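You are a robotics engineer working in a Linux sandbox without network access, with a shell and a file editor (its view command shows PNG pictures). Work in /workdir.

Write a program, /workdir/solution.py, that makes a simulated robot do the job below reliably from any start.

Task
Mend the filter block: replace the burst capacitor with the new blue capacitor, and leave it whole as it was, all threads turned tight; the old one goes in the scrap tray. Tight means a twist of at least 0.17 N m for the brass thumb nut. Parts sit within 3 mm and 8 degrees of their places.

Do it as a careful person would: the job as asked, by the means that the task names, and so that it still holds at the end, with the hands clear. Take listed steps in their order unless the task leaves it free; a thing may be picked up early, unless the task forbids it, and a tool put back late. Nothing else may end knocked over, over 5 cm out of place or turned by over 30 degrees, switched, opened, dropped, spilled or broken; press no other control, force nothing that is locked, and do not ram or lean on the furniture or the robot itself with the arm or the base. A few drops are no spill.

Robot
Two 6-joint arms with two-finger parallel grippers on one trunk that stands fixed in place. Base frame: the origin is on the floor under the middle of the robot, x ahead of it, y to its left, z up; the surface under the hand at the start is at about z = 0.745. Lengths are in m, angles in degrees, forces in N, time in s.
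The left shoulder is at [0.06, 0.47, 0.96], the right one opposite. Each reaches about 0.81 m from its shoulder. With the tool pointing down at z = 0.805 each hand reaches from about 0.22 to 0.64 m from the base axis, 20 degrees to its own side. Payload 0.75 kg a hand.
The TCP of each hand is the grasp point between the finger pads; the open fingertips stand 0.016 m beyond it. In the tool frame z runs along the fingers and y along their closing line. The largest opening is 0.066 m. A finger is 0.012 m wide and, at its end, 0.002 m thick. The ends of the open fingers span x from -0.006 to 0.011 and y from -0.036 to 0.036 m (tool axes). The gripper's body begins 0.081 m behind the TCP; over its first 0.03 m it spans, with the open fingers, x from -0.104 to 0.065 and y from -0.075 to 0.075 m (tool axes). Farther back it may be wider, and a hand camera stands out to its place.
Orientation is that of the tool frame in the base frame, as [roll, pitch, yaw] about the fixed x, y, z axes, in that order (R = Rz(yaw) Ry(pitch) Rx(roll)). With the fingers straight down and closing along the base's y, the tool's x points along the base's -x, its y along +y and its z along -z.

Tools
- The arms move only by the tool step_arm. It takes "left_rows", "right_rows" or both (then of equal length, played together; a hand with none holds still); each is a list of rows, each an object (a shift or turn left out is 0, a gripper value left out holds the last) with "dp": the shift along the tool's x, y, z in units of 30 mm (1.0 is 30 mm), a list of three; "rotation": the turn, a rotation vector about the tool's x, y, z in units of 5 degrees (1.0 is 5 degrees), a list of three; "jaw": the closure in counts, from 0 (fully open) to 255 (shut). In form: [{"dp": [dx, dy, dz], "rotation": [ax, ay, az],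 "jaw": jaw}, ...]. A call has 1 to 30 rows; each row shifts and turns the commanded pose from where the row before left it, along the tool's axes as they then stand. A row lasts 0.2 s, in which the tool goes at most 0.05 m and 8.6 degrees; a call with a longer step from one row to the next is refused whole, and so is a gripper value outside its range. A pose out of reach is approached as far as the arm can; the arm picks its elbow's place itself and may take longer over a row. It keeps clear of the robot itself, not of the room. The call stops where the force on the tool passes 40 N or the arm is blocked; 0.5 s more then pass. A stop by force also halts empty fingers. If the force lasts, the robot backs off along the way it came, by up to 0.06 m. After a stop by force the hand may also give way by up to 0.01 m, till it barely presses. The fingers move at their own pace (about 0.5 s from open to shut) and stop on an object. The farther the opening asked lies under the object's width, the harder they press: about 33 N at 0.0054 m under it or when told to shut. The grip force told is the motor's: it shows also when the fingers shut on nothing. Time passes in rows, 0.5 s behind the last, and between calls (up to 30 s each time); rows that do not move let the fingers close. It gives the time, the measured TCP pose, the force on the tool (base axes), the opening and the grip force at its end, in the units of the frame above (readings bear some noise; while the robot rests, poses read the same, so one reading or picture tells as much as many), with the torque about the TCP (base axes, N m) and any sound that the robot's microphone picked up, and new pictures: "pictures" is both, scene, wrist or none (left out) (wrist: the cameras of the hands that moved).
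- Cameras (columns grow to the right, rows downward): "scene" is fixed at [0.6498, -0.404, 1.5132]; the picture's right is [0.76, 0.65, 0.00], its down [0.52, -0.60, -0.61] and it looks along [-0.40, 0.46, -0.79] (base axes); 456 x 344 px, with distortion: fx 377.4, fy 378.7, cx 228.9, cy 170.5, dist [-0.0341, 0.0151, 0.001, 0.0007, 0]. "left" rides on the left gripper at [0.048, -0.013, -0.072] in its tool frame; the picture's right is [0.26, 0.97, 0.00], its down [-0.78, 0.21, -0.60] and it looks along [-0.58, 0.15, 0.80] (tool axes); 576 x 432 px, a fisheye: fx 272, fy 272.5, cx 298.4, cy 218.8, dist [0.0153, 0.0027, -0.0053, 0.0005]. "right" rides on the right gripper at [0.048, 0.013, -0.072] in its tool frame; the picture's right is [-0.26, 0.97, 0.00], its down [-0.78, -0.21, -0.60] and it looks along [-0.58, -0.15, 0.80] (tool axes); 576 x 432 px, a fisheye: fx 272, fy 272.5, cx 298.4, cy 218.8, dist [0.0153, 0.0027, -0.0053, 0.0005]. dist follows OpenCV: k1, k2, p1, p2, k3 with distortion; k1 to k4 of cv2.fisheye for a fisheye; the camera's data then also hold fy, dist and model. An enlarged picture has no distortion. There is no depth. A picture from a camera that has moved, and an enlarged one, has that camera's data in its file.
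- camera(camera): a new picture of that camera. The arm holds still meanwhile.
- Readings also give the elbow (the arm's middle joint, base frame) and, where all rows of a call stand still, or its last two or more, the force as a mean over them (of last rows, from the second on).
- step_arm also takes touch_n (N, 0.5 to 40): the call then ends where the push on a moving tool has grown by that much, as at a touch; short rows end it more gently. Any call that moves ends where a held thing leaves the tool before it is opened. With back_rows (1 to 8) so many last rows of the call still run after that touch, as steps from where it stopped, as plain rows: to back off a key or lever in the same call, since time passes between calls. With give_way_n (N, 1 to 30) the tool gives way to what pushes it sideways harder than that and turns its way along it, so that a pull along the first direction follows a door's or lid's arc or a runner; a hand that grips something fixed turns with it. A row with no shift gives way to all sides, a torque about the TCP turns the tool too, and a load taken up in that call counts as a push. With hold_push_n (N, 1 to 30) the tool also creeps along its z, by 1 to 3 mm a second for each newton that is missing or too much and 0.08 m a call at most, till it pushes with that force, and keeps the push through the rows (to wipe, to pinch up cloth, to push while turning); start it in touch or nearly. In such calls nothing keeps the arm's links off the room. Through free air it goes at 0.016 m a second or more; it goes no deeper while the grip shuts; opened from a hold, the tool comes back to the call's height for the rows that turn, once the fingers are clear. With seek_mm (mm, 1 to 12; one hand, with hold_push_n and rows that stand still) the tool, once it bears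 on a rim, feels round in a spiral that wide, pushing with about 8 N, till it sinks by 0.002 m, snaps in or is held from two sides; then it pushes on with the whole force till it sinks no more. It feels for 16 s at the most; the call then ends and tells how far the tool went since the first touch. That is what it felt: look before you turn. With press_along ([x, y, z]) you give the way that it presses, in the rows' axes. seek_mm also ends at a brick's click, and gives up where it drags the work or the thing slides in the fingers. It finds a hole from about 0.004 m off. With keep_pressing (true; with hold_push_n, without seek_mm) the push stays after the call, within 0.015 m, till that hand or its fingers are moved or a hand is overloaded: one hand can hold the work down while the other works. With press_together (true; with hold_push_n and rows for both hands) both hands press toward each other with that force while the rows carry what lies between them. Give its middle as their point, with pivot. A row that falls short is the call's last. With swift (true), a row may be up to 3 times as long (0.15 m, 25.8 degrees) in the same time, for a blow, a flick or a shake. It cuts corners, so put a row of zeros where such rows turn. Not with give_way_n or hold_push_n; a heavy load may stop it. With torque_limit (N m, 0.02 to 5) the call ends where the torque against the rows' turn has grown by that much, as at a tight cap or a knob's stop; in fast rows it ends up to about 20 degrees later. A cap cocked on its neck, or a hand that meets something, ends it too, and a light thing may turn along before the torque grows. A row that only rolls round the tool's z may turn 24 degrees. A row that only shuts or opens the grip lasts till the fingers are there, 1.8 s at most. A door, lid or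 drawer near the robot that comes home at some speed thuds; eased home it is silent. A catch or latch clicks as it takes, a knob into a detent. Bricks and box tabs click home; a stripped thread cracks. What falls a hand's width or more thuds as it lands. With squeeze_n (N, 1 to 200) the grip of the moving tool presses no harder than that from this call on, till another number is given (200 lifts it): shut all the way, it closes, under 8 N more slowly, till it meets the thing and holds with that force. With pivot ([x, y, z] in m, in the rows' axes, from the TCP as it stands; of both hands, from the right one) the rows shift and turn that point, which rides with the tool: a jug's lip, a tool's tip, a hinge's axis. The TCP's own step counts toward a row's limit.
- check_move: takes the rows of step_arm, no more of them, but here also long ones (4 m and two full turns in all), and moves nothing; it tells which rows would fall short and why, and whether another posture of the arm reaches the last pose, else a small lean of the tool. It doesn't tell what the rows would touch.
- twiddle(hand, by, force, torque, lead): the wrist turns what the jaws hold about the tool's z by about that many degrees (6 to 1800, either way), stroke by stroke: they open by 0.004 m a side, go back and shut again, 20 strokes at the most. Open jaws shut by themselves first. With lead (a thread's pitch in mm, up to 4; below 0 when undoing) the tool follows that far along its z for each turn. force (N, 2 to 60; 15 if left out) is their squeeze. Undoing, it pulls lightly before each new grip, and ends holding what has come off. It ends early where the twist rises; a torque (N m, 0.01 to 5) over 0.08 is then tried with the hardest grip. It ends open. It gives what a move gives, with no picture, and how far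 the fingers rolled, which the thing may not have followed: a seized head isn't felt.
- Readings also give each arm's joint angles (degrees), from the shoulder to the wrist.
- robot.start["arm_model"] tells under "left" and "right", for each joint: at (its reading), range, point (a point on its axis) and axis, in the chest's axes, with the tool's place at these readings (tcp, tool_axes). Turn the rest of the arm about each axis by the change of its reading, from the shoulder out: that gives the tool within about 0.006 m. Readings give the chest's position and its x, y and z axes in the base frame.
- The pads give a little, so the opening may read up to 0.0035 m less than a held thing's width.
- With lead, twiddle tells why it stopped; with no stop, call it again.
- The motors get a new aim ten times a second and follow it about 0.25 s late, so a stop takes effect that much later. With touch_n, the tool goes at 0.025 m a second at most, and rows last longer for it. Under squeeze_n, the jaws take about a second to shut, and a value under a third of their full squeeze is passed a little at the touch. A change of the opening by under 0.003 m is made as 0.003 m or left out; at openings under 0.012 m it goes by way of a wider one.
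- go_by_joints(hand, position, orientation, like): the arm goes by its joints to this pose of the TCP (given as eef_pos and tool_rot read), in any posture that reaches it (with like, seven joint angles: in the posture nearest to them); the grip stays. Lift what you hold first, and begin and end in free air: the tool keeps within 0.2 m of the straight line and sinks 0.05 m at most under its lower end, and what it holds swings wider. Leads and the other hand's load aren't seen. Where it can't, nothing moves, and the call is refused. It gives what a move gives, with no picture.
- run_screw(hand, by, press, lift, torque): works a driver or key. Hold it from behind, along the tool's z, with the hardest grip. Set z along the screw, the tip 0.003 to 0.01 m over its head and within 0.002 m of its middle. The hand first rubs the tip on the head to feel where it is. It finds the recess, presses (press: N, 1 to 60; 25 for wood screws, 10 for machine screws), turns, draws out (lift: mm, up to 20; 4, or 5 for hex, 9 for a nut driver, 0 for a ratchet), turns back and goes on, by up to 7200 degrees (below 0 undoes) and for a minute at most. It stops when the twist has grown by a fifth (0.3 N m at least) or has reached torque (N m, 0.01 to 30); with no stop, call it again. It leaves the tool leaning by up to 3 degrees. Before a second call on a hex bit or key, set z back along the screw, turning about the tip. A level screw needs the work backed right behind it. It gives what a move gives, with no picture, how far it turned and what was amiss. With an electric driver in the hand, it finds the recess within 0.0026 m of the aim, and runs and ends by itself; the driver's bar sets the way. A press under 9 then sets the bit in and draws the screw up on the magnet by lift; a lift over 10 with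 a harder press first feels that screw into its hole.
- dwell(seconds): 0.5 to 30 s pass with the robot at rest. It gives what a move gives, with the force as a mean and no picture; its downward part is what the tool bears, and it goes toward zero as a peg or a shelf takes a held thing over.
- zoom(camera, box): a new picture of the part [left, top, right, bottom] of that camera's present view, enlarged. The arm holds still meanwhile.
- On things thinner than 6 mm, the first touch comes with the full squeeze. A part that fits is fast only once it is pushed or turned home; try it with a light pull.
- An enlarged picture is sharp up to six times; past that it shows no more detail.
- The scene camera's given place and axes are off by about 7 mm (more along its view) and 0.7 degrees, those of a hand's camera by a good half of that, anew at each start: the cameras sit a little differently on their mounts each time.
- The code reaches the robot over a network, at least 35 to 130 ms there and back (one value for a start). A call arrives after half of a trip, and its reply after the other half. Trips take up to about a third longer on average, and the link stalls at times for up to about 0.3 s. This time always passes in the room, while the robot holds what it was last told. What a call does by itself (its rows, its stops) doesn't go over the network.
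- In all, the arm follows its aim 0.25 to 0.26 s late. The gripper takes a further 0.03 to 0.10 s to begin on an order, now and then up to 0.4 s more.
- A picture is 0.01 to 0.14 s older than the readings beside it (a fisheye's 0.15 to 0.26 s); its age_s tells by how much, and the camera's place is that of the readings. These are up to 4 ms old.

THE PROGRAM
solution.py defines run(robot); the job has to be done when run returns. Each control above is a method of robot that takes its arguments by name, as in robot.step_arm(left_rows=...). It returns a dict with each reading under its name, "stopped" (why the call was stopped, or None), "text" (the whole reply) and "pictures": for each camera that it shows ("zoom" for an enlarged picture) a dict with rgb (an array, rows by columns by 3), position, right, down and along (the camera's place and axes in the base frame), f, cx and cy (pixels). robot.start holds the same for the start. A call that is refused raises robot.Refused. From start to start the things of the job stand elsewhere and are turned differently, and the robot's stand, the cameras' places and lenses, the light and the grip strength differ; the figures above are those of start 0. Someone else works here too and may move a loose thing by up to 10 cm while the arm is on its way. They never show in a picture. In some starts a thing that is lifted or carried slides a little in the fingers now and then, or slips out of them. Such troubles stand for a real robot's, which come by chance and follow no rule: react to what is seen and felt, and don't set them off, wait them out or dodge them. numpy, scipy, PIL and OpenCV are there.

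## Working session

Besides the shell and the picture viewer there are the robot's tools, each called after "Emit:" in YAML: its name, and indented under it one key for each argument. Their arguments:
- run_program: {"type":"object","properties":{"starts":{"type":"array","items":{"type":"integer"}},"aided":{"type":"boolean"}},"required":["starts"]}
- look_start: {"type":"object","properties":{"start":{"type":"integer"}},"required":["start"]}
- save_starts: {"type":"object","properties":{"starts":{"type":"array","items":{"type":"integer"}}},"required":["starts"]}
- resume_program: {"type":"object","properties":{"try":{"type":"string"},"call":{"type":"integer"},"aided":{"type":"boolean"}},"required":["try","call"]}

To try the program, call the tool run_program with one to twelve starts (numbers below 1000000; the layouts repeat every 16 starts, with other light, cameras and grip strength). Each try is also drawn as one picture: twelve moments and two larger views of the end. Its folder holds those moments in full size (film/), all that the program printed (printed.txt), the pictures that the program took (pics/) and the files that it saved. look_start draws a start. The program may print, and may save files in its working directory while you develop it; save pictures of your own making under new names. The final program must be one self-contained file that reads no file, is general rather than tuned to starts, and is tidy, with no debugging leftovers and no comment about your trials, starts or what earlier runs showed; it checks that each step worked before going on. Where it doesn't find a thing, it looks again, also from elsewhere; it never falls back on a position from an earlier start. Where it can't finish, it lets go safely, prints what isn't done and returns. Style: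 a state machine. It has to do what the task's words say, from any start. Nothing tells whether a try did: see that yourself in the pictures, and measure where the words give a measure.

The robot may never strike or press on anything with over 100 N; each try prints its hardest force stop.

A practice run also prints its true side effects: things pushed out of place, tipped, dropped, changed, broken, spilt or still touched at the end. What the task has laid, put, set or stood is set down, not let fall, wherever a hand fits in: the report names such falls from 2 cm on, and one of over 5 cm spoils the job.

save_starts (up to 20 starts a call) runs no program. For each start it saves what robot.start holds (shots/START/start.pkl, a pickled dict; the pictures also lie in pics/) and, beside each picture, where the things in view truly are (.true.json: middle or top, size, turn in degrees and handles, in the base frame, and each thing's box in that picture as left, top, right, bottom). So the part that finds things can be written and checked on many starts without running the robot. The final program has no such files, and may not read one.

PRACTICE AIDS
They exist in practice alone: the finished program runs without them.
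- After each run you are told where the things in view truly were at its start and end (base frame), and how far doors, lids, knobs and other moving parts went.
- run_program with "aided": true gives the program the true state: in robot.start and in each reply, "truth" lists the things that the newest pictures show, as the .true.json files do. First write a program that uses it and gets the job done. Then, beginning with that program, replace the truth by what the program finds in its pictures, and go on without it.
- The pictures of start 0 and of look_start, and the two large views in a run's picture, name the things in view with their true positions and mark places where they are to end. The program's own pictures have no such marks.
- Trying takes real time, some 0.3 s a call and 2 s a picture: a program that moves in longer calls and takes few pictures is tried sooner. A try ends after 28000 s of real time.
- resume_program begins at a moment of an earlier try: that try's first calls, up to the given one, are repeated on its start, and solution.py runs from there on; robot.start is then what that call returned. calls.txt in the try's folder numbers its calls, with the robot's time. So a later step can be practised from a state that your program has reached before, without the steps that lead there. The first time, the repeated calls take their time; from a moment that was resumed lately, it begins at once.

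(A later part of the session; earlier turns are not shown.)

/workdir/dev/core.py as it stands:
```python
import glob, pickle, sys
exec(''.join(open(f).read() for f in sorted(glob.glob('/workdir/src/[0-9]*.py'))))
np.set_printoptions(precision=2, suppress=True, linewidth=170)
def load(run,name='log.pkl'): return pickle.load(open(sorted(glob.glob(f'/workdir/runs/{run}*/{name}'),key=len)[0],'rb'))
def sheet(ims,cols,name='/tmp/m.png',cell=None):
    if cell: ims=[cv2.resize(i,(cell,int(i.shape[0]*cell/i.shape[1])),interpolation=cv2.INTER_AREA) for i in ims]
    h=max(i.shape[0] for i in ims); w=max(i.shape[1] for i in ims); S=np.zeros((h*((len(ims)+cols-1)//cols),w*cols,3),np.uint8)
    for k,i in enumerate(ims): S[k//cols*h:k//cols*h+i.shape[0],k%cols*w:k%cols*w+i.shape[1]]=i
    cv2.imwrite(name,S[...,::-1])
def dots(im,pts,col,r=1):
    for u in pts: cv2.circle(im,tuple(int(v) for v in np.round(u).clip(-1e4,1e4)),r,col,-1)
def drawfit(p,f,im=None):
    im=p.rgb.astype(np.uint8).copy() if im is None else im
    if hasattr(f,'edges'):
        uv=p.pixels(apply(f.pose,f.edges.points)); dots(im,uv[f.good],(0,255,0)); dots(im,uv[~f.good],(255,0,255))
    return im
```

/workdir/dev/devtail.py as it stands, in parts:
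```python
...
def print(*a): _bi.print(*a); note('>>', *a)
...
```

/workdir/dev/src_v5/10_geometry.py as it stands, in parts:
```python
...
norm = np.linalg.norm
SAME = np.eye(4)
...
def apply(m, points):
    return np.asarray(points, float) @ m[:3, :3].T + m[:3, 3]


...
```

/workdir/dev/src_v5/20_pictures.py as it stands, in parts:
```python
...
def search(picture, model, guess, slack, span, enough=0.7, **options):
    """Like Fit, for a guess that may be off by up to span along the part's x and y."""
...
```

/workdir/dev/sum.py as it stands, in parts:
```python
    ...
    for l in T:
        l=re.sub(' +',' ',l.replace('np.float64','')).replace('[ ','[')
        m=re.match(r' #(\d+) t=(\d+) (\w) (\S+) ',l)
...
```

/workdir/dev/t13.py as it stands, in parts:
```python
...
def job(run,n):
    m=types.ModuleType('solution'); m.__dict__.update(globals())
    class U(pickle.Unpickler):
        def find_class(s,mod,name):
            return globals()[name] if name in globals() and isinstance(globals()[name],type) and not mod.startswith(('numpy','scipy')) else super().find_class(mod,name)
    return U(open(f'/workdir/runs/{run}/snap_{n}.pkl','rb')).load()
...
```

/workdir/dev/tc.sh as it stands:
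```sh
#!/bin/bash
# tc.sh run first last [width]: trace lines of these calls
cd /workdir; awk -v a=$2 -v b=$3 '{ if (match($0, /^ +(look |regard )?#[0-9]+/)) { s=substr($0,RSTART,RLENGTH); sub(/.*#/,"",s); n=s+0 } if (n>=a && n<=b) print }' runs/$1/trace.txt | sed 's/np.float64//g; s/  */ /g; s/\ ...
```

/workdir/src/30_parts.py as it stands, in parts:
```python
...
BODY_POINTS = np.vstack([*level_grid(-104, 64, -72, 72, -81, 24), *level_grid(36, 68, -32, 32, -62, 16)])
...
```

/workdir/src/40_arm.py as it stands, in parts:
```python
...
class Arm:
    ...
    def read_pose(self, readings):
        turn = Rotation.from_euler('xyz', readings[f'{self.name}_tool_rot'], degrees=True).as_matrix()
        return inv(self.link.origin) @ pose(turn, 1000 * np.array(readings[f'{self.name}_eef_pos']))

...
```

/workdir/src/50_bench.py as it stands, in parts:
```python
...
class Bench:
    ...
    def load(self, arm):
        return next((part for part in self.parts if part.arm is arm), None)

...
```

```bash
cd /workdir && python3 dev/sum.py 042 | grep -v '^ *$' | cut -c1-200; grep -n -B12 "fingers met" runs/042_start21/trace.txt | sed 's/np.float64//g; s/  */ /g; s/\[ /[/g; s/ play\// /; s/ change \[[^]]*\]//; s/ t=[0-9]*//; s/stopped in row/STOP/' | cut -c1-200 | head -44
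```

```text
042_start16 t=398 real 891 cpu 41 gr0 un8 pa48 sn57 r136 sn147 f230
   unseen:#77 seek@134(8s) 
   !! t=245 seat_nut: the left nut is upside down
   F18@185:enclose F17@186:enclose F19@187:enclose F20@188:enclose F24@189:enclose F22@190:take seek@225(18s) 
   !! t=393 threaded at <brass t [0, 64, 11] 143.0 0> <brass t [0, -64, 5] -90.0 0>
042_start17 t=436 real 920 cpu 46 gr0 un9 pa53 sn61 r158 sn169 f252
   seek@156(5s) 
   !! t=278 seat_nut: the right nut is upside down
   !! t=431 threaded at <brass t [1, 64, 5] -90.0 0> <brass t [0, -64, 11] -173.0 0>
042_start19 t=421 real 927 cpu 48 gr0 un11 pa60 sn69 r146 sn157 r182 sn193 f262
   !! t=245 seat_nut: the right nut is upside down
   !! t=306 seat_nut: the right nut did not come to rest where it should
   !! t=416 threaded at <brass t [1, 64, 5] -90.0 0> <brass t [0, -64, 11] -5.0 0>
042_start20 t=367 real 798 cpu 42 gr0 un11 pa54 sn63 r141 sn152 f231
   seek@139(6s) 
   !! t=237 seat_nut: the left nut is upside down
   !! t=361 threaded at <brass t [0, 64, 11] -38.0 0> <brass t [0, -64, 5] -90.0 0>
042_start21 t=328 real 602 cpu 55 gr0 un8 pa51 sn60 r76 sn79 r92 sn95 r108 sn111 r111 sn116 r116 sn119 gu174 f177
   !! t=145 seat_nut: the fingers met something beside the right nut
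   !! t=165 seat_nut: the fingers met something beside the right nut
   !! t=186 seat_nut: the fingers met something beside the right nut
   !! t=192 seat_nut: neither hand can take the right nut where it has to go
   !! t=206 seat_nut: neither hand can take the right nut where it has to go
   !! t=314 seat_nut: neither hand can take the right nut where it has to go
   !! t=323 Not done: the burst capacitor is not in the scrap tray
   !! t=323 Not done: the right nut is not tight
042_start25 t=395 real 813 cpu 44 gr0 un11 pa55 sn64 r147 sn157 f243
   lost:capacitor unseen:#120 seek@145(6s) 
   !! t=243 seat_nut: the right nut is upside down
   seek@238(7s) 
   !! t=390 threaded at <brass t [0, 64, 5] -90.0 0> <brass t [-1, -64, 11] -93.0 0>
042_start27 t=269 real 552 cpu 36 gr0 un9 pa49 sn58 r100 sn103 r103 sn107 f156
   !! t=189 seat_nut: the fingers met something beside the right nut
   !! t=196 seat_nut: neither hand can take the right nut where it has to go
   !! t=263 threaded at <brass t [0, 64, 5] -90.0 0> <brass t [-1, -64, 11] -89.0 0>
042_start31 t=300 real 540 cpu 47 gr0 un8 pa50 sn58 r62 sn68 r82 sn85 r99 sn102 r115 sn118 r133 sn136 gu150 f153
   !! t=128 seat_nut: neither hand can take the right nut where it has to go
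   !! t=165 seat_nut: the fingers met something beside the right nut
   !! t=199 seat_nut: the fingers met something beside the right nut
   !! t=221 seat_nut: the fingers met something beside the right nut
   !! t=253 seat_nut: the fingers met something beside the right nut
   !! t=288 seat_nut: the fingers met something beside the right nut
   !! t=293 Not done: the burst capacitor is not in the scrap tray
   !! t=293 Not done: the right nut is not tight
72- recognise right nut True share 0.66 of 10 [-77.59 -18.47 -50.6 ] yaw -0 lean 0.1 <brass t [0, 64, 5] -90.0 0> <brass t [-78, -18, -56] 173.0 0>
73- #67 l cross n=2 p=[-100.8 -45.9 48.6] tilt=[21.8 27.8] j=-47 sp=503 F=[-0.1, 0.6, -1.3] tw=0.02 gap=38.1 
74- #68 l cross n=1 p=[-90.6 -38.3 53.4] tilt=[21.7 27.5] j=-48 sp=498 F=[1.3, -4.7, -1.1] tw=0.04 gap=38.1 
75- #69 l cross n=5 p=[-92.5 -35.5 4.2] tilt=[21.7 27.8] j=-45 sp=492 F=[0.8, -0.5, 1.8] tw=-0.06 gap=38.1 
76- look #70 share 0.98 of 1 spread 0.29 err [16.19 8.88 5.53 0.72 -0.88 2.35]
77- recognise right nut True share 0.84 of 1 [-77.66 -18.56 -50.75] yaw -0 lean 0.2 <brass t [0, 64, 5] -90.0 0> <brass t [-78, -18, -56] 173.0 0>
78- #71 l enclose n=6 p=[-92.2 -35.5 5.7] tilt=[21.7 27.9] j=-45 sp=492 F=[-0.2, 0.4, 1.0] tw=-0.01 gap=38.1 
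79- #72 l enclose n=6 p=[-92.3 -35.4 5.6] tilt=[21.7 27.9] j=-45 sp=491 F=[-0.1, 0.8, 1.1] tw=-0.01 gap=38.1 
80- #73 l enclose n=6 p=[-92.3 -35.4 5.5] tilt=[21.7 27.9] j=-45 sp=491 F=[0.1, 0.0, 0.1] tw=-0.01 gap=38.1 
81- #74 l enclose n=19 touch=8 p=[-92.4 -35.2 5.3] tilt=[21.7 28. ] j=-45 sp=491 F=[0.2, -0.3, 0.7] tw=-0.02 gap=38.1 
82- #75 l enclose n=19 touch=8 p=[-92.5 -35.2 5.2] tilt=[21.7 28. ] j=-45 sp=491 F=[1.1, 0.3, 0.2] tw=0.01 gap=38.1 
83- #76 l enclose n=19 touch=8 p=[-92.5 -35.1 5.2] tilt=[21.7 28. ] j=-45 sp=491 F=[-0.3, -0.1, 1.1] tw=0.02 gap=38.1 
84:>> seat_nut: the fingers met something beside the right nut
--
92- recognise right nut True share 0.64 of 10 [-77.51 -18.86 -50.76] yaw -0 lean 0.0 <brass t [0, 64, 5] -90.0 0> <brass t [-78, -18, -56] 173.0 0>
93- #83 l cross n=2 p=[-114.2 -17.2 52.8] tilt=[35.5 1.8] j=-67 sp=373 F=[0.1, 0.6, -2.5] tw=0.04 gap=38.1 
94- #84 l cross n=1 p=[-101.5 -19.8 50. ] tilt=[35.1 1.5] j=-69 sp=377 F=[-1.4, 2.6, 0.5] tw=0.07 gap=38.1 
95- #85 l cross n=5 p=[-98.9 -23.8 8.9] tilt=[35. 1.4] j=-62 sp=377 F=[-0.1, -0.7, 1.2] tw=-0.00 gap=38.1 
96- look #86 share 0.91 of 1 spread 0.44 err [18.31 8.56 3.61 0.05 -0.66 2.47]
97- recognise right nut True share 0.85 of 1 [-77.46 -18.76 -50.98] yaw 0 lean 0.2 <brass t [0, 64, 5] -90.0 0> <brass t [-78, -18, -56] 173.0 0>
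98- #87 l enclose n=6 p=[-96.7 -24.1 6.6] tilt=[34.8 1. ] j=-62 sp=377 F=[-0.4, -0.9, 1.6] tw=0.01 gap=38.1 
99- #88 l enclose n=6 p=[-96.7 -23.9 6.5] tilt=[34.8 1. ] j=-62 sp=377 F=[0.2, -0.5, 0.7] tw=-0.01 gap=38.1 
100- #89 l enclose n=6 p=[-96.7 -23.8 6.2] tilt=[34.8 1. ] j=-62 sp=377 F=[-0.2, -0.3, 1.9] tw=0.01 gap=38.1 
101- #90 l enclose n=19 touch=8 p=[-96.7 -24. 6.2] tilt=[34.8 0.9] j=-62 sp=377 F=[-0.5, -0.7, 0.8] tw=-0.03 gap=38.1 
102- #91 l enclose n=19 touch=8 p=[-96.6 -23.8 6. ] tilt=[34.8 0.9] j=-62 sp=376 F=[0.2, -1.4, 1.8] tw=0.02 gap=38.1 
103- #92 l enclose n=19 touch=8 p=[-96.6 -23.6 5.9] tilt=[34.8 0.9] j=-62 sp=376 F=[0.0, -0.6, 0.7] tw=0.01 gap=38.1 
104:>> seat_nut: the fingers met something beside the right nut
--
112- recognise right nut True share 0.65 of 10 [-77.36 -18.85 -51.13] yaw -0 lean 0.1 <brass t [0, 64, 5] -90.0 0> <brass t [-78, -18, -56] 173.0 0>
113- #99 l cross n=2 p=[-113.3 -11.1 51.9] tilt=[34.8 -5.5] j=-73 sp=344 F=[0.2, 1.5, -1.9] tw=0.01 gap=38.1 
114- #100 l cross n=1 p=[-100.9 -15. 49.5] tilt=[34.5 -5.2] j=-75 sp=352 F=[-0.7, 2.3, 0.8] tw=0.02 gap=38.1 
115- #101 l cross n=5 p=[-99.2 -16.5 8.5] tilt=[34.8 -5.5] j=-64 sp=347 F=[0.0, -0.3, 0.5] tw=-0.01 gap=38.1 
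116- look #102 share 0.95 of 1 spread 0.43 err [19.15 7.97 3.84 -0.27 -0.49 2.53]
117- recognise right nut True share 0.89 of 1 [-77.47 -18.87 -51.04] yaw 0 lean 0.2 <brass t [0, 64, 5] -90.0 0> <brass t [-78, -18, -56] 173.0 0>
118- #103 l enclose n=6 p=[-98.4 -17.3 7.8] tilt=[34.7 -5.6] j=-64 sp=348 F=[-1.0, 0.1, 1.1] tw=-0.03 gap=38.1 
119- #104 l enclose n=6 p=[-98.4 -17.1 7.6] tilt=[34.6 -5.5] j=-64 sp=348 F=[0.0, -0.9, 1.6] tw=-0.02 gap=38.1 
120- #105 l enclose n=6 p=[-98.4 -17. 7.5] tilt=[34.6 -5.5] j=-64 sp=348 F=[0.1, -1.0, 1.8] tw=-0.03 gap=38.1 
121- #106 l enclose n=19 touch=8 p=[-98.3 -17.1 7.5] tilt=[34.7 -5.6] j=-64 sp=348 F=[0.3, 0.4, 0.9] tw=-0.02 gap=38.1 
122- #107 l enclose n=19 touch=8 p=[-98.3 -16.9 7.3] tilt=[34.6 -5.6] j=-64 sp=348 F=[-0.1, -0.6, 1.0] tw=-0.03 gap=38.1 
123- #108 l enclose n=19 touch=8 p=[-98.2 -16.4 7.1] tilt=[34.6 -5.6] j=-64 sp=347 F=[-0.5, -1.0, 1.1] tw=-0.01 gap=38.1 
124:>> seat_nut: the fingers met something beside the right nut
```

```bash
cd /workdir && python3 - <<'E'
import pickle,re,glob,collections
L=pickle.load(open('runs/042_start21/log.pkl','rb'))
for i in (68,73): print(L[i][3]['text'][:900]); print([k for k in L[i][3] if 'left' not in k and 'right' not in k])
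E
cat > dev/t46.py <<'E'
exec(open('/workdir/dev/t13.py').read().split("if __name__")[0])
import re
for d in sorted(glob.glob('/workdir/runs/04[12]*')):
    run=d.split('/')[-1]
    LOG=pickle.load(open(d+'/log.pkl','rb')); J=job(run,0); J.link.origin=SAME; out=[]; mn=1e9
    for i,(n,_,k,o) in enumerate(LOG):
        for a in J.arms:
            if a.name+'_rows' in k:
                P=a.read_pose(o); B=apply(P,BODY_POINTS); w=apply(P,a.wrist); j=norm(B[:,:2],axis=1).argmin()
                s=f'#{i+1}{a.name[0]} body {B[j].round()} r {norm(B[j,:2]):.0f} minx {B[:,0].min():.0f} wrist {w.round()} r {norm(w[:2]):.0f}'
                if re.search('short|itself|reach',o['text']): out.append(s)
                elif norm(B[j,:2])<mn: mn=norm(B[j,:2]); best=s
    print(run,'free:',best); 
    for s in out[:40:6]: print('     short',s)
E
python3 dev/t46.py
```

```text
time: 139.5
left_eef_pos: [0.278, 0.0918, 0.8197]
left_tool_rot: [-179.7, -36.9, 49.8]
left_ft_force: [0.8, -0.5, 1.8]
left_wrist_torque: [0.03, 0.04, -0.04]
left_finger_gap: 0.0381
left_grasp_force: 0.1
left_joint angles: [73.3, 41.2, 0.0, 82.7, -30.6, 80.2, -45.1]
left_elbow: [0.1301, 0.238, 1.1469]
left hand out of reach, approached as far as the arm can: row 2 (row 2: the arm would meet the robot's body; short by 0.003 m and 0.0 degrees)
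right_eef_pos: [0.2718, -0.3982, 0.9652]
right_tool_rot: [177.6, -0.1, 176.9]
right_ft_force: [-0.6, -0.7, 0.1]
right_wrist_torque: [0.0, -0.01, -0.03]
right_finger_gap: 0.066
right_grasp_force: 0.0
right_joint angles: [16.7, -23.3, 0.0, 131.6, 2.5, 71.0, 19.0]
right_elbow: [-0.0008, -0.4879, 1.2588]
left joints allow a turn about the tool's z of: [130.0, -220.0]
chest position: [-0.0001, -0.0001, 0.96]
chest axes: [[1.0, 0.0, 0.0], [0.0, 1.0, 0.0], 
['stopped', 'text', 'time', 'chest position', 'chest axes', 'truth', 'pictures']
time: 143.7
left_eef_pos: [0.2775, 0.0924, 0.8178]
left_tool_rot: [-179.4, -37.1, 49.5]
left_ft_force: [0.2, -0.3, 0.7]
left_wrist_torque: [0.0, 0.0, -0.02]
left_finger_gap: 0.0381
left_grasp_force: 0.2
left_joint angles: [73.3, 41.4, 0.0, 82.8, -30.6, 80.2, -45.0]
left_elbow: [0.1299, 0.2369, 1.1461]
left hand out of reach, approached as far as the arm can: row 6 (row 6: the arm would meet the robot's body; short by 0.003 m and 0.0 degrees)
right_eef_pos: [0.2718, -0.3982, 0.9652]
right_tool_rot: [177.6, -0.1, 176.9]
right_ft_force: [-0.6, -0.9, 0.2]
right_wrist_torque: [-0.01, -0.01, -0.01]
right_finger_gap: 0.066
right_grasp_force: 0.1
right_joint angles: [16.7, -23.3, 0.0, 131.6, 2.5, 71.0, 19.0]
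right_elbow: [-0.0008, -0.4879, 1.2588]
left joints allow a turn about the tool's z of: [130.0, -220.0]
chest position: [-0.0001, -0.0001, 0.96]
chest axes: [[1.0, 0.0, 0.0], [0.0, 1.0, 0.0]
['stopped', 'text', 'time', 'chest position', 'chest axes', 'truth', 'pictures']
041_start82 free: #59l body [203.  23. 879.] r 204 minx 203 wrist [295.  52. 998.] r 300
041_start83 free: #302l body [248.  21. 948.] r 249 minx 248 wrist [ 336.   43. 1071.] r 339
041_start84 free: #60l body [254. -28. 947.] r 256 minx 254 wrist [ 344.    0. 1068.] r 344
041_start85 free: #102l body [199.  68. 953.] r 210 minx 199 wrist [ 288.  102. 1072.] r 306
041_start86 free: #122r body [256.  33. 950.] r 259 minx 256 wrist [ 350.   13. 1069.] r 350
041_start87 free: #104r body [207. -10. 887.] r 207 minx 207 wrist [ 299.  -40. 1005.] r 302
041_start88 free: #204l body [195.  63. 879.] r 205 minx 195 wrist [290.  77. 998.] r 300
041_start89 free: #168l body [273.  20. 955.] r 274 minx 271 wrist [ 345.  128. 1070.] r 368
041_start90 free: #297l body [253.  79. 882.] r 265 minx 253 wrist [347. 120. 996.] r 367
041_start91 free: #112l body [197.  27. 947.] r 199 minx 197 wrist [ 287.   60. 1067.] r 293
041_start92 free: #103r body [200. -14. 873.] r 200 minx 200 wrist [287. -55. 992.] r 293
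041_start93 free: #191l body [261. -19. 947.] r 262 minx 261 wrist [ 339.   30. 1070.] r 340
042_start16 free: #62l body [143. -58. 860.] r 154 minx 143 wrist [ 200.  -93. 1020.] r 221
     short #60l body [142. -57. 810.] r 153 minx 142 wrist [199. -92. 970.] r 219
     short #79l body [178.  -9. 819.] r 178 minx 176 wrist [150.  42. 950.] r 156
042_start17 free: #68l body [234.  21. 870.] r 235 minx 234 wrist [ 299.  -19. 1026.] r 300
042_start19 free: #76l body [171.   8. 811.] r 171 minx 171 wrist [214. -47. 969.] r 219
042_start20 free: #65l body [163. -19. 870.] r 165 minx 163 wrist [ 205.  -81. 1027.] r 220
042_start21 free: #80l body [123.  30. 873.] r 126 minx 121 wrist [ 134.  106. 1029.] r 171
     short #69l body [138.  37. 822.] r 143 minx 138 wrist [201.  -1. 979.] r 201
     short #76l body [137.  38. 820.] r 143 minx 137 wrist [201.  -1. 977.] r 201
     short #90l body [140.  31. 824.] r 143 minx 139 wrist [151. 105. 980.] r 184
     short #104l body [125.  66. 823.] r 142 minx 125 wrist [150. 134. 981.] r 201
042_start25 free: #162l body [166.  13. 814.] r 166 minx 166 wrist [210. -45. 972.] r 215
042_start27 free: #65l body [137. -41. 864.] r 143 minx 137 wrist [ 200.  -72. 1023.] r 212
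     short #67l body [148. -31. 810.] r 151 minx 148 wrist [211. -62. 969.] r 220
042_start31 free: #120r body [ 66.   4. 850.] r 66 minx 66 wrist [ 102.   75. 1004.] r 126
     short #61r body [ 66.  22. 825.] r 70 minx 66 wrist [107.  82. 982.] r 135
     short #80r body [ 70.  11. 820.] r 71 minx 70 wrist [108.  77. 975.] r 132
     short #95l body [ 80.  -1. 820.] r 80 minx 80 wrist [115. -58. 980.] r 129
     short #108l body [117. -65. 833.] r 134 minx 107 wrist [ 164. -109.  980.] r 197
     short #115l body [117. -65. 833.] r 134 minx 107 wrist [ 165. -109.  979.] r 198
     short #131r body [ 79.  -0. 821.] r 79 minx 79 wrist [114.  65. 978.] r 132
     short #146l body [118. -71. 833.] r 137 minx 109 wrist [ 166. -113.  979.] r 201
```

```bash
cd /workdir && dev/tc.sh 042_start16 176 196 200; echo; dev/tc.sh 042_start19 172 193 200; echo; dev/tc.sh 042_start27 84 104 200
```

```text
 #176 l cross n=1 p=[-50.7 21. 52.9] tilt=[-16.2 -0.3] j=49 sp=535 F=[3.2, -4.2, -1.3] tw=0.04 gap=38.2 
 #177 l cross n=4 p=[-54.5 20.5 7.9] tilt=[-16.3 -0.1] j=47 sp=527 F=[0.4, 0.5, 1.2] tw=0.01 gap=38.2 
 look #178 share 0.95 of 1 spread 0.41 err [8.68 0.16 3.46 0.02 3.22 3.3 ]
 examine #179 left nut at [-77. 22. -61.] True share 0.84 of 1 0s [-71.61 22.49 -48.39] axis [1. 0.01 0. ] <brass t [-72, 22, -49] -90.0 90> <brass t [0, -64, 5] -90.0 0>
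 recognise left nut True no fit [-77.11 22.45 -48.41] yaw 80 lean 89.8 <brass t [-72, 22, -49] -90.0 90> <brass t [0, -64, 5] -90.0 0>
 #180 l cross n=3 p=[-58.2 22.4 -17.9] tilt=[-19.4 -0.2] j=46 sp=527 F=[-2.9, 2.4, 1.2] tw=0.03 gap=38.2 
 look #181 share 0.79 of 1 spread 0.42 err [8.97 -0.31 4.12 -0.22 3.23 3.24]
 examine #182 left nut at [-77. 22. -61.] True share 0.90 of 1 0s [-71.48 22.46 -48.45] axis [1. 0.01 0. ] <brass t [-72, 22, -49] -90.0 90> <brass t [0, -64, 5] -90.0 0>
 recognise left nut True no fit [-76.98 22.42 -48.45] yaw 90 lean 90.0 <brass t [-72, 22, -49] -90.0 90> <brass t [0, -64, 5] -90.0 0>
 #183 l enclose n=9 touch=8 p=[-66.1 19.4 -33.7] tilt=[-19.3 -0.2] j=46 sp=524 F=[-1.0, 0.6, 6.8] tw=0.05 gap=38.2 
 #184 l enclose n=4 touch=8 p=[-67.9 17.7 -35.8] tilt=[-19.7 -0.8] j=46 sp=523 F=[-3.1, 1.2, 12.5] tw=-0.18 gap=38.0 
 #185 l enclose n=4 touch=8 p=[-68.1 17.9 -36.1] tilt=[-19.6 -0.8] j=46 sp=523 F=[-6.0, 0.9, 16.6] tw=-0.28 gap=38.0 
 #186 l enclose n=3 p=[-68.8 19.4 -37.6] tilt=[-19.1 0.2] j=46 sp=523 F=[-6.5, -0.9, 16.0] tw=-0.23 gap=38.2 
 #187 l enclose n=3 p=[-68.9 19.6 -37.8] tilt=[-19.2 0.2] j=46 sp=523 F=[-6.5, -1.6, 18.0] tw=-0.38 gap=38.2 
 #188 l enclose n=3 p=[-68.9 19.6 -37.8] tilt=[-19.3 0.1] j=46 sp=523 F=[-8.2, 0.4, 17.8] tw=-0.51 gap=38.2 
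 #189 l enclose n=3 p=[-68.7 19.6 -37.9] tilt=[-19.1 0.2] j=46 sp=523 F=[-10.1, -1.6, 21.7] tw=-0.82 gap=38.2 
 #190 l grip/take n=1 squee=200 p=[-70. 18.8 -39.6] tilt=[-19.1 0.4] j=46 sp=523 F=[-8.5, -4.6, 19.5] tw=-0.52 gap=22.1 
 #191 l lift n=9 p=[-70.4 30.1 -36.9] tilt=[-19.9 3.1] j=48 sp=523 F=[-6.2, -4.4, -1.2] tw=-0.36 gap=22.1 
 #192 l lift n=8 p=[-55.1 40.2 -17.8] tilt=[-19.7 2.9] j=49 sp=524 F=[-2.6, 0.5, -1.8] tw=-0.12 gap=22.1 
 #193 l cross n=5 p=[-47.2 49.5 51.7] tilt=[-19.1 2.7] j=51 sp=530 F=[0.5, 0.7, -1.3] tw=-0.03 gap=22.1 
 #194 l cross n=15 p=[-78.4 11.6 54.2] tilt=[7.9 -13. ] j=0 sp=447 F=[1.9, -4.6, -0.9] tw=0.07 gap=22.1 
 #195 l cross n=6 p=[-79.1 11.6 -11.9] tilt=[7.6 -12.7] j=0 sp=437 F=[0.5, -0.5, 0.8] tw=-0.00 gap=22.1 
 look #196 share 0.95 of 1 spread 0.68 err [10.89 3.6 0.23 0.11 3.17 4.54]

 #172 l enclose n=2 touch=8 p=[-81.9 -24.3 -43.2] tilt=[14.7 32.2] j=-44 sp=575 F=[2.6, -6.0, -1.8] tw=-0.03 gap=38.1 
 #173 l grip/take n=1 squee=200 p=[-82.2 -22.7 -42.9] tilt=[14.4 32.2] j=-44 sp=574 F=[-0.3, -0.9, 0.8] tw=0.03 gap=22.4 
 #174 l lift n=9 p=[-82.7 -21.8 -22.7] tilt=[14.1 32.3] j=-45 sp=573 F=[0.9, -1.6, -2.3] tw=0.02 gap=22.4 
 #175 l cross n=4 p=[-80.4 -23.7 52.5] tilt=[14.5 31.6] j=-49 sp=575 F=[0.0, -1.0, -2.1] tw=-0.02 gap=22.4 
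 #176 l cross n=24 p=[-86.6 -54.9 55. ] tilt=[36.2 -0. ] j=99 sp=472 F=[1.6, -5.2, -2.2] tw=-0.01 gap=22.4 
 #177 l cross n=6 p=[-87.9 -54.5 -11.5] tilt=[36.2 0.1] j=108 sp=467 F=[0.4, -0.5, 0.0] tw=-0.02 gap=22.4 
 look #178 share 0.38 of 5 spread inf err [2.4 4.03 2.93 -1.82 2.82 2.52]
 regard #179 right nut True share 0.52 of 5 held [0.29 0.19 9.28] place [-82.3 -54.26 -18.85] <brass t [0, 65, 5] -91.0 0> <brass t [-76, -43, -28] -65.0 102>
 #180 l set_down n=3 p=[-88.2 -54. -24.9] tilt=[36.1 0.2] j=109 sp=468 F=[0.4, 1.8, 0.7] tw=-0.03 gap=22.4 
 #181 l set_down n=18 touch=4 p=[-87.7 -57.4 -32.3] tilt=[36.2 -0.2] j=110 sp=470 F=[-0.2, -0.8, 2.1] tw=0.04 gap=22.4 STOP 7 
 #182 l set_down n=14 touch=7 p=[-87.6 -57.7 -32.5] tilt=[36.4 -0.2] j=110 sp=470 F=[-0.7, 0.4, 3.2] tw=0.04 gap=22.2 STOP 3 
>> seat_nut: the right nut did not come to rest where it should
== recover at call 182
 #184 l back_off n=17 p=[-88.6 -57.1 47.5] tilt=[35.9 0.1] j=98 sp=473 F=[0.1, -0.5, -2.1] tw=0.03 gap=22.2 
 #185 l cross n=1 p=[-89.2 -57.9 51.8] tilt=[36.1 1. ] j=98 sp=475 F=[-0.1, 0.6, -2.7] tw=-0.02 gap=22.2 
 #186 l cross n=3 p=[-90.4 -6.6 54.3] tilt=[37.2 -0.6] j=105 sp=420 F=[0.5, -3.0, -1.4] tw=-0.04 gap=22.2 
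 #187 l cross n=6 p=[-88.3 -4.9 -13.3] tilt=[37. 0.2] j=115 sp=418 F=[-1.0, 1.5, 0.6] tw=-0.03 gap=22.2 
 look #188 share 0.48 of 5 spread inf err [1.6 3.66 0.63 -1.7 2.53 3.42]
 regard #189 right nut True share 0.52 of 5 held [0.23 0.24 9.18] place [-82.51 -4.66 -20.42] <brass t [0, 65, 5] -91.0 0> <brass t [-76, 8, -26] -68.0 101>
 #190 l set_down n=3 p=[-88.5 -4.9 -24.3] tilt=[37. 0.2] j=117 sp=418 F=[-1.2, 2.0, 1.3] tw=-0.03 gap=22.2 
 #191 l set_down n=18 touch=4 p=[-86.7 -5.4 -35.9] tilt=[37.2 0. ] j=119 sp=419 F=[0.4, 1.2, 2.1] tw=0.05 gap=22.2 STOP 9 
 #192 l grip/release n=1 p=[-87. -5.7 -36.2] tilt=[37.1 0. ] j=119 sp=419 F=[-1.5, 0.6, 1.0] tw=0.02 gap=38.2 
 #193 l release n=4 p=[-99.9 -3.9 -19.1] tilt=[37.1 0.3] j=118 sp=413 F=[2.3, -2.3, -3.1] tw=0.01 gap=38.2 
== seat_nut at call 193

 #84 l cross n=4 p=[-88.4 -30.9 -27.1] tilt=[36.1 -0.4] j=122 sp=428 F=[0.7, -2.7, -1.4] tw=0.02 gap=38.1 
 #85 l cross n=8 p=[-62.8 -25.8 47.3] tilt=[-13.4 1. ] j=51 sp=518 F=[-2.8, 3.4, 0.0] tw=0.06 gap=38.1 
 #86 l cross n=4 p=[-61.3 -31.9 2.1] tilt=[-13.6 0.1] j=50 sp=514 F=[0.6, -1.2, 0.9] tw=0.00 gap=38.1 
 look #87 share 0.93 of 1 spread 0.52 err [9.99 8.31 1.97 2.26 1.57 -0.77]
 examine #88 right nut at [-83. -31. -61.] True share 0.82 of 8 0s [-71.17 -31.59 -47.24] axis [1. -0. 0.08] <brass t [0, 64, 5] -90.0 0> <brass t [-73, -31, -49] -89.0 90>
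 recognise right nut True no fit [-76.65 -31.58 -47.67] yaw 0 lean 85.5 <brass t [0, 64, 5] -90.0 0> <brass t [-73, -31, -49] -89.0 90>
 #89 l cross n=3 p=[-53.2 -31. 8.8] tilt=[-15.2 0.1] j=49 sp=521 F=[-2.4, 3.0, -0.2] tw=0.04 gap=38.1 
 look #90 share 0.93 of 1 spread 0.47 err [9.94 8.37 2.16 2.2 1.71 -0.87]
 examine #91 right nut at [-77. -32. -61.] True share 0.83 of 7 0s [-72.27 -31.38 -46.88] axis [1. 0.02 -0.02] <brass t [0, 64, 5] -90.0 0> <brass t [-73, -31, -49] -89.0 90>
 recognise right nut True no fit [-77.76 -31.51 -46.77] yaw -179 lean 88.9 <brass t [0, 64, 5] -90.0 0> <brass t [-73, -31, -49] -89.0 90>
 #92 l cross n=4 p=[-58.2 -31.9 -16.1] tilt=[-20.9 -0.5] j=47 sp=527 F=[-3.1, 3.5, 0.5] tw=0.03 gap=38.1 
 look #93 share 0.50 of 5 spread inf err [9.99 8.31 1.97 2.26 1.57 -0.77]
 examine #94 right nut at [-78. -32. -61.] True share 0.87 of 1 0s [-71.89 -31.34 -47.44] axis [1. 0.03 -0.04] <brass t [0, 64, 5] -90.0 0> <brass t [-73, -31, -49] -89.0 90>
 recognise right nut True no fit [-77.38 -31.52 -47.2 ] yaw -179 lean 87.5 <brass t [0, 64, 5] -90.0 0> <brass t [-73, -31, -49] -89.0 90>
 #95 l enclose n=3 p=[-57. -32.8 -19. ] tilt=[-21.5 -1.3] j=46 sp=527 F=[-1.5, 1.4, 0.6] tw=0.05 gap=38.1 
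 #96 l enclose n=3 p=[-56.6 -31.7 -19. ] tilt=[-21.4 -1.1] j=46 sp=527 F=[-0.6, 0.1, 1.1] tw=0.04 gap=38.1 
 #97 l enclose n=3 p=[-58.1 -30.2 -19.3] tilt=[-21.8 -0.7] j=46 sp=527 F=[-1.3, 1.3, 0.4] tw=0.03 gap=38.1 
 #98 l enclose n=9 touch=8 p=[-66.1 -30.5 -29.9] tilt=[-22.4 -0.2] j=46 sp=525 F=[-1.2, 0.5, -0.5] tw=0.01 gap=38.1 STOP 7 
 #99 l enclose n=5 touch=8 p=[-65.9 -30.5 -30.7] tilt=[-22.3 -0.2] j=46 sp=524 F=[0.2, -0.7, 0.0] tw=0.02 gap=38.1 STOP 4 
 #100 l enclose n=4 touch=8 p=[-66.5 -31.3 -31.6] tilt=[-22.3 -0.4] j=46 sp=524 F=[-0.2, 0.9, -0.1] tw=0.05 gap=38.1 STOP 3 
>> seat_nut: the fingers met something beside the right nut
== recover at call 100
 #102 l grip/back_off n=1 p=[-67.2 -30.3 -30.7] tilt=[-22.6 -0.1] j=46 sp=524 F=[-1.1, 2.6, 0.6] tw=-0.03 gap=48.1 
 #103 l back_off n=17 p=[-67.4 -29.8 47.7] tilt=[-22.5 -0. ] j=49 sp=531 F=[0.7, 0.4, -1.9] tw=-0.02 gap=48.1 
== seat_nut at call 103
>> seat_nut: neither hand can take the right nut where it has to go
== recover at call 103
```

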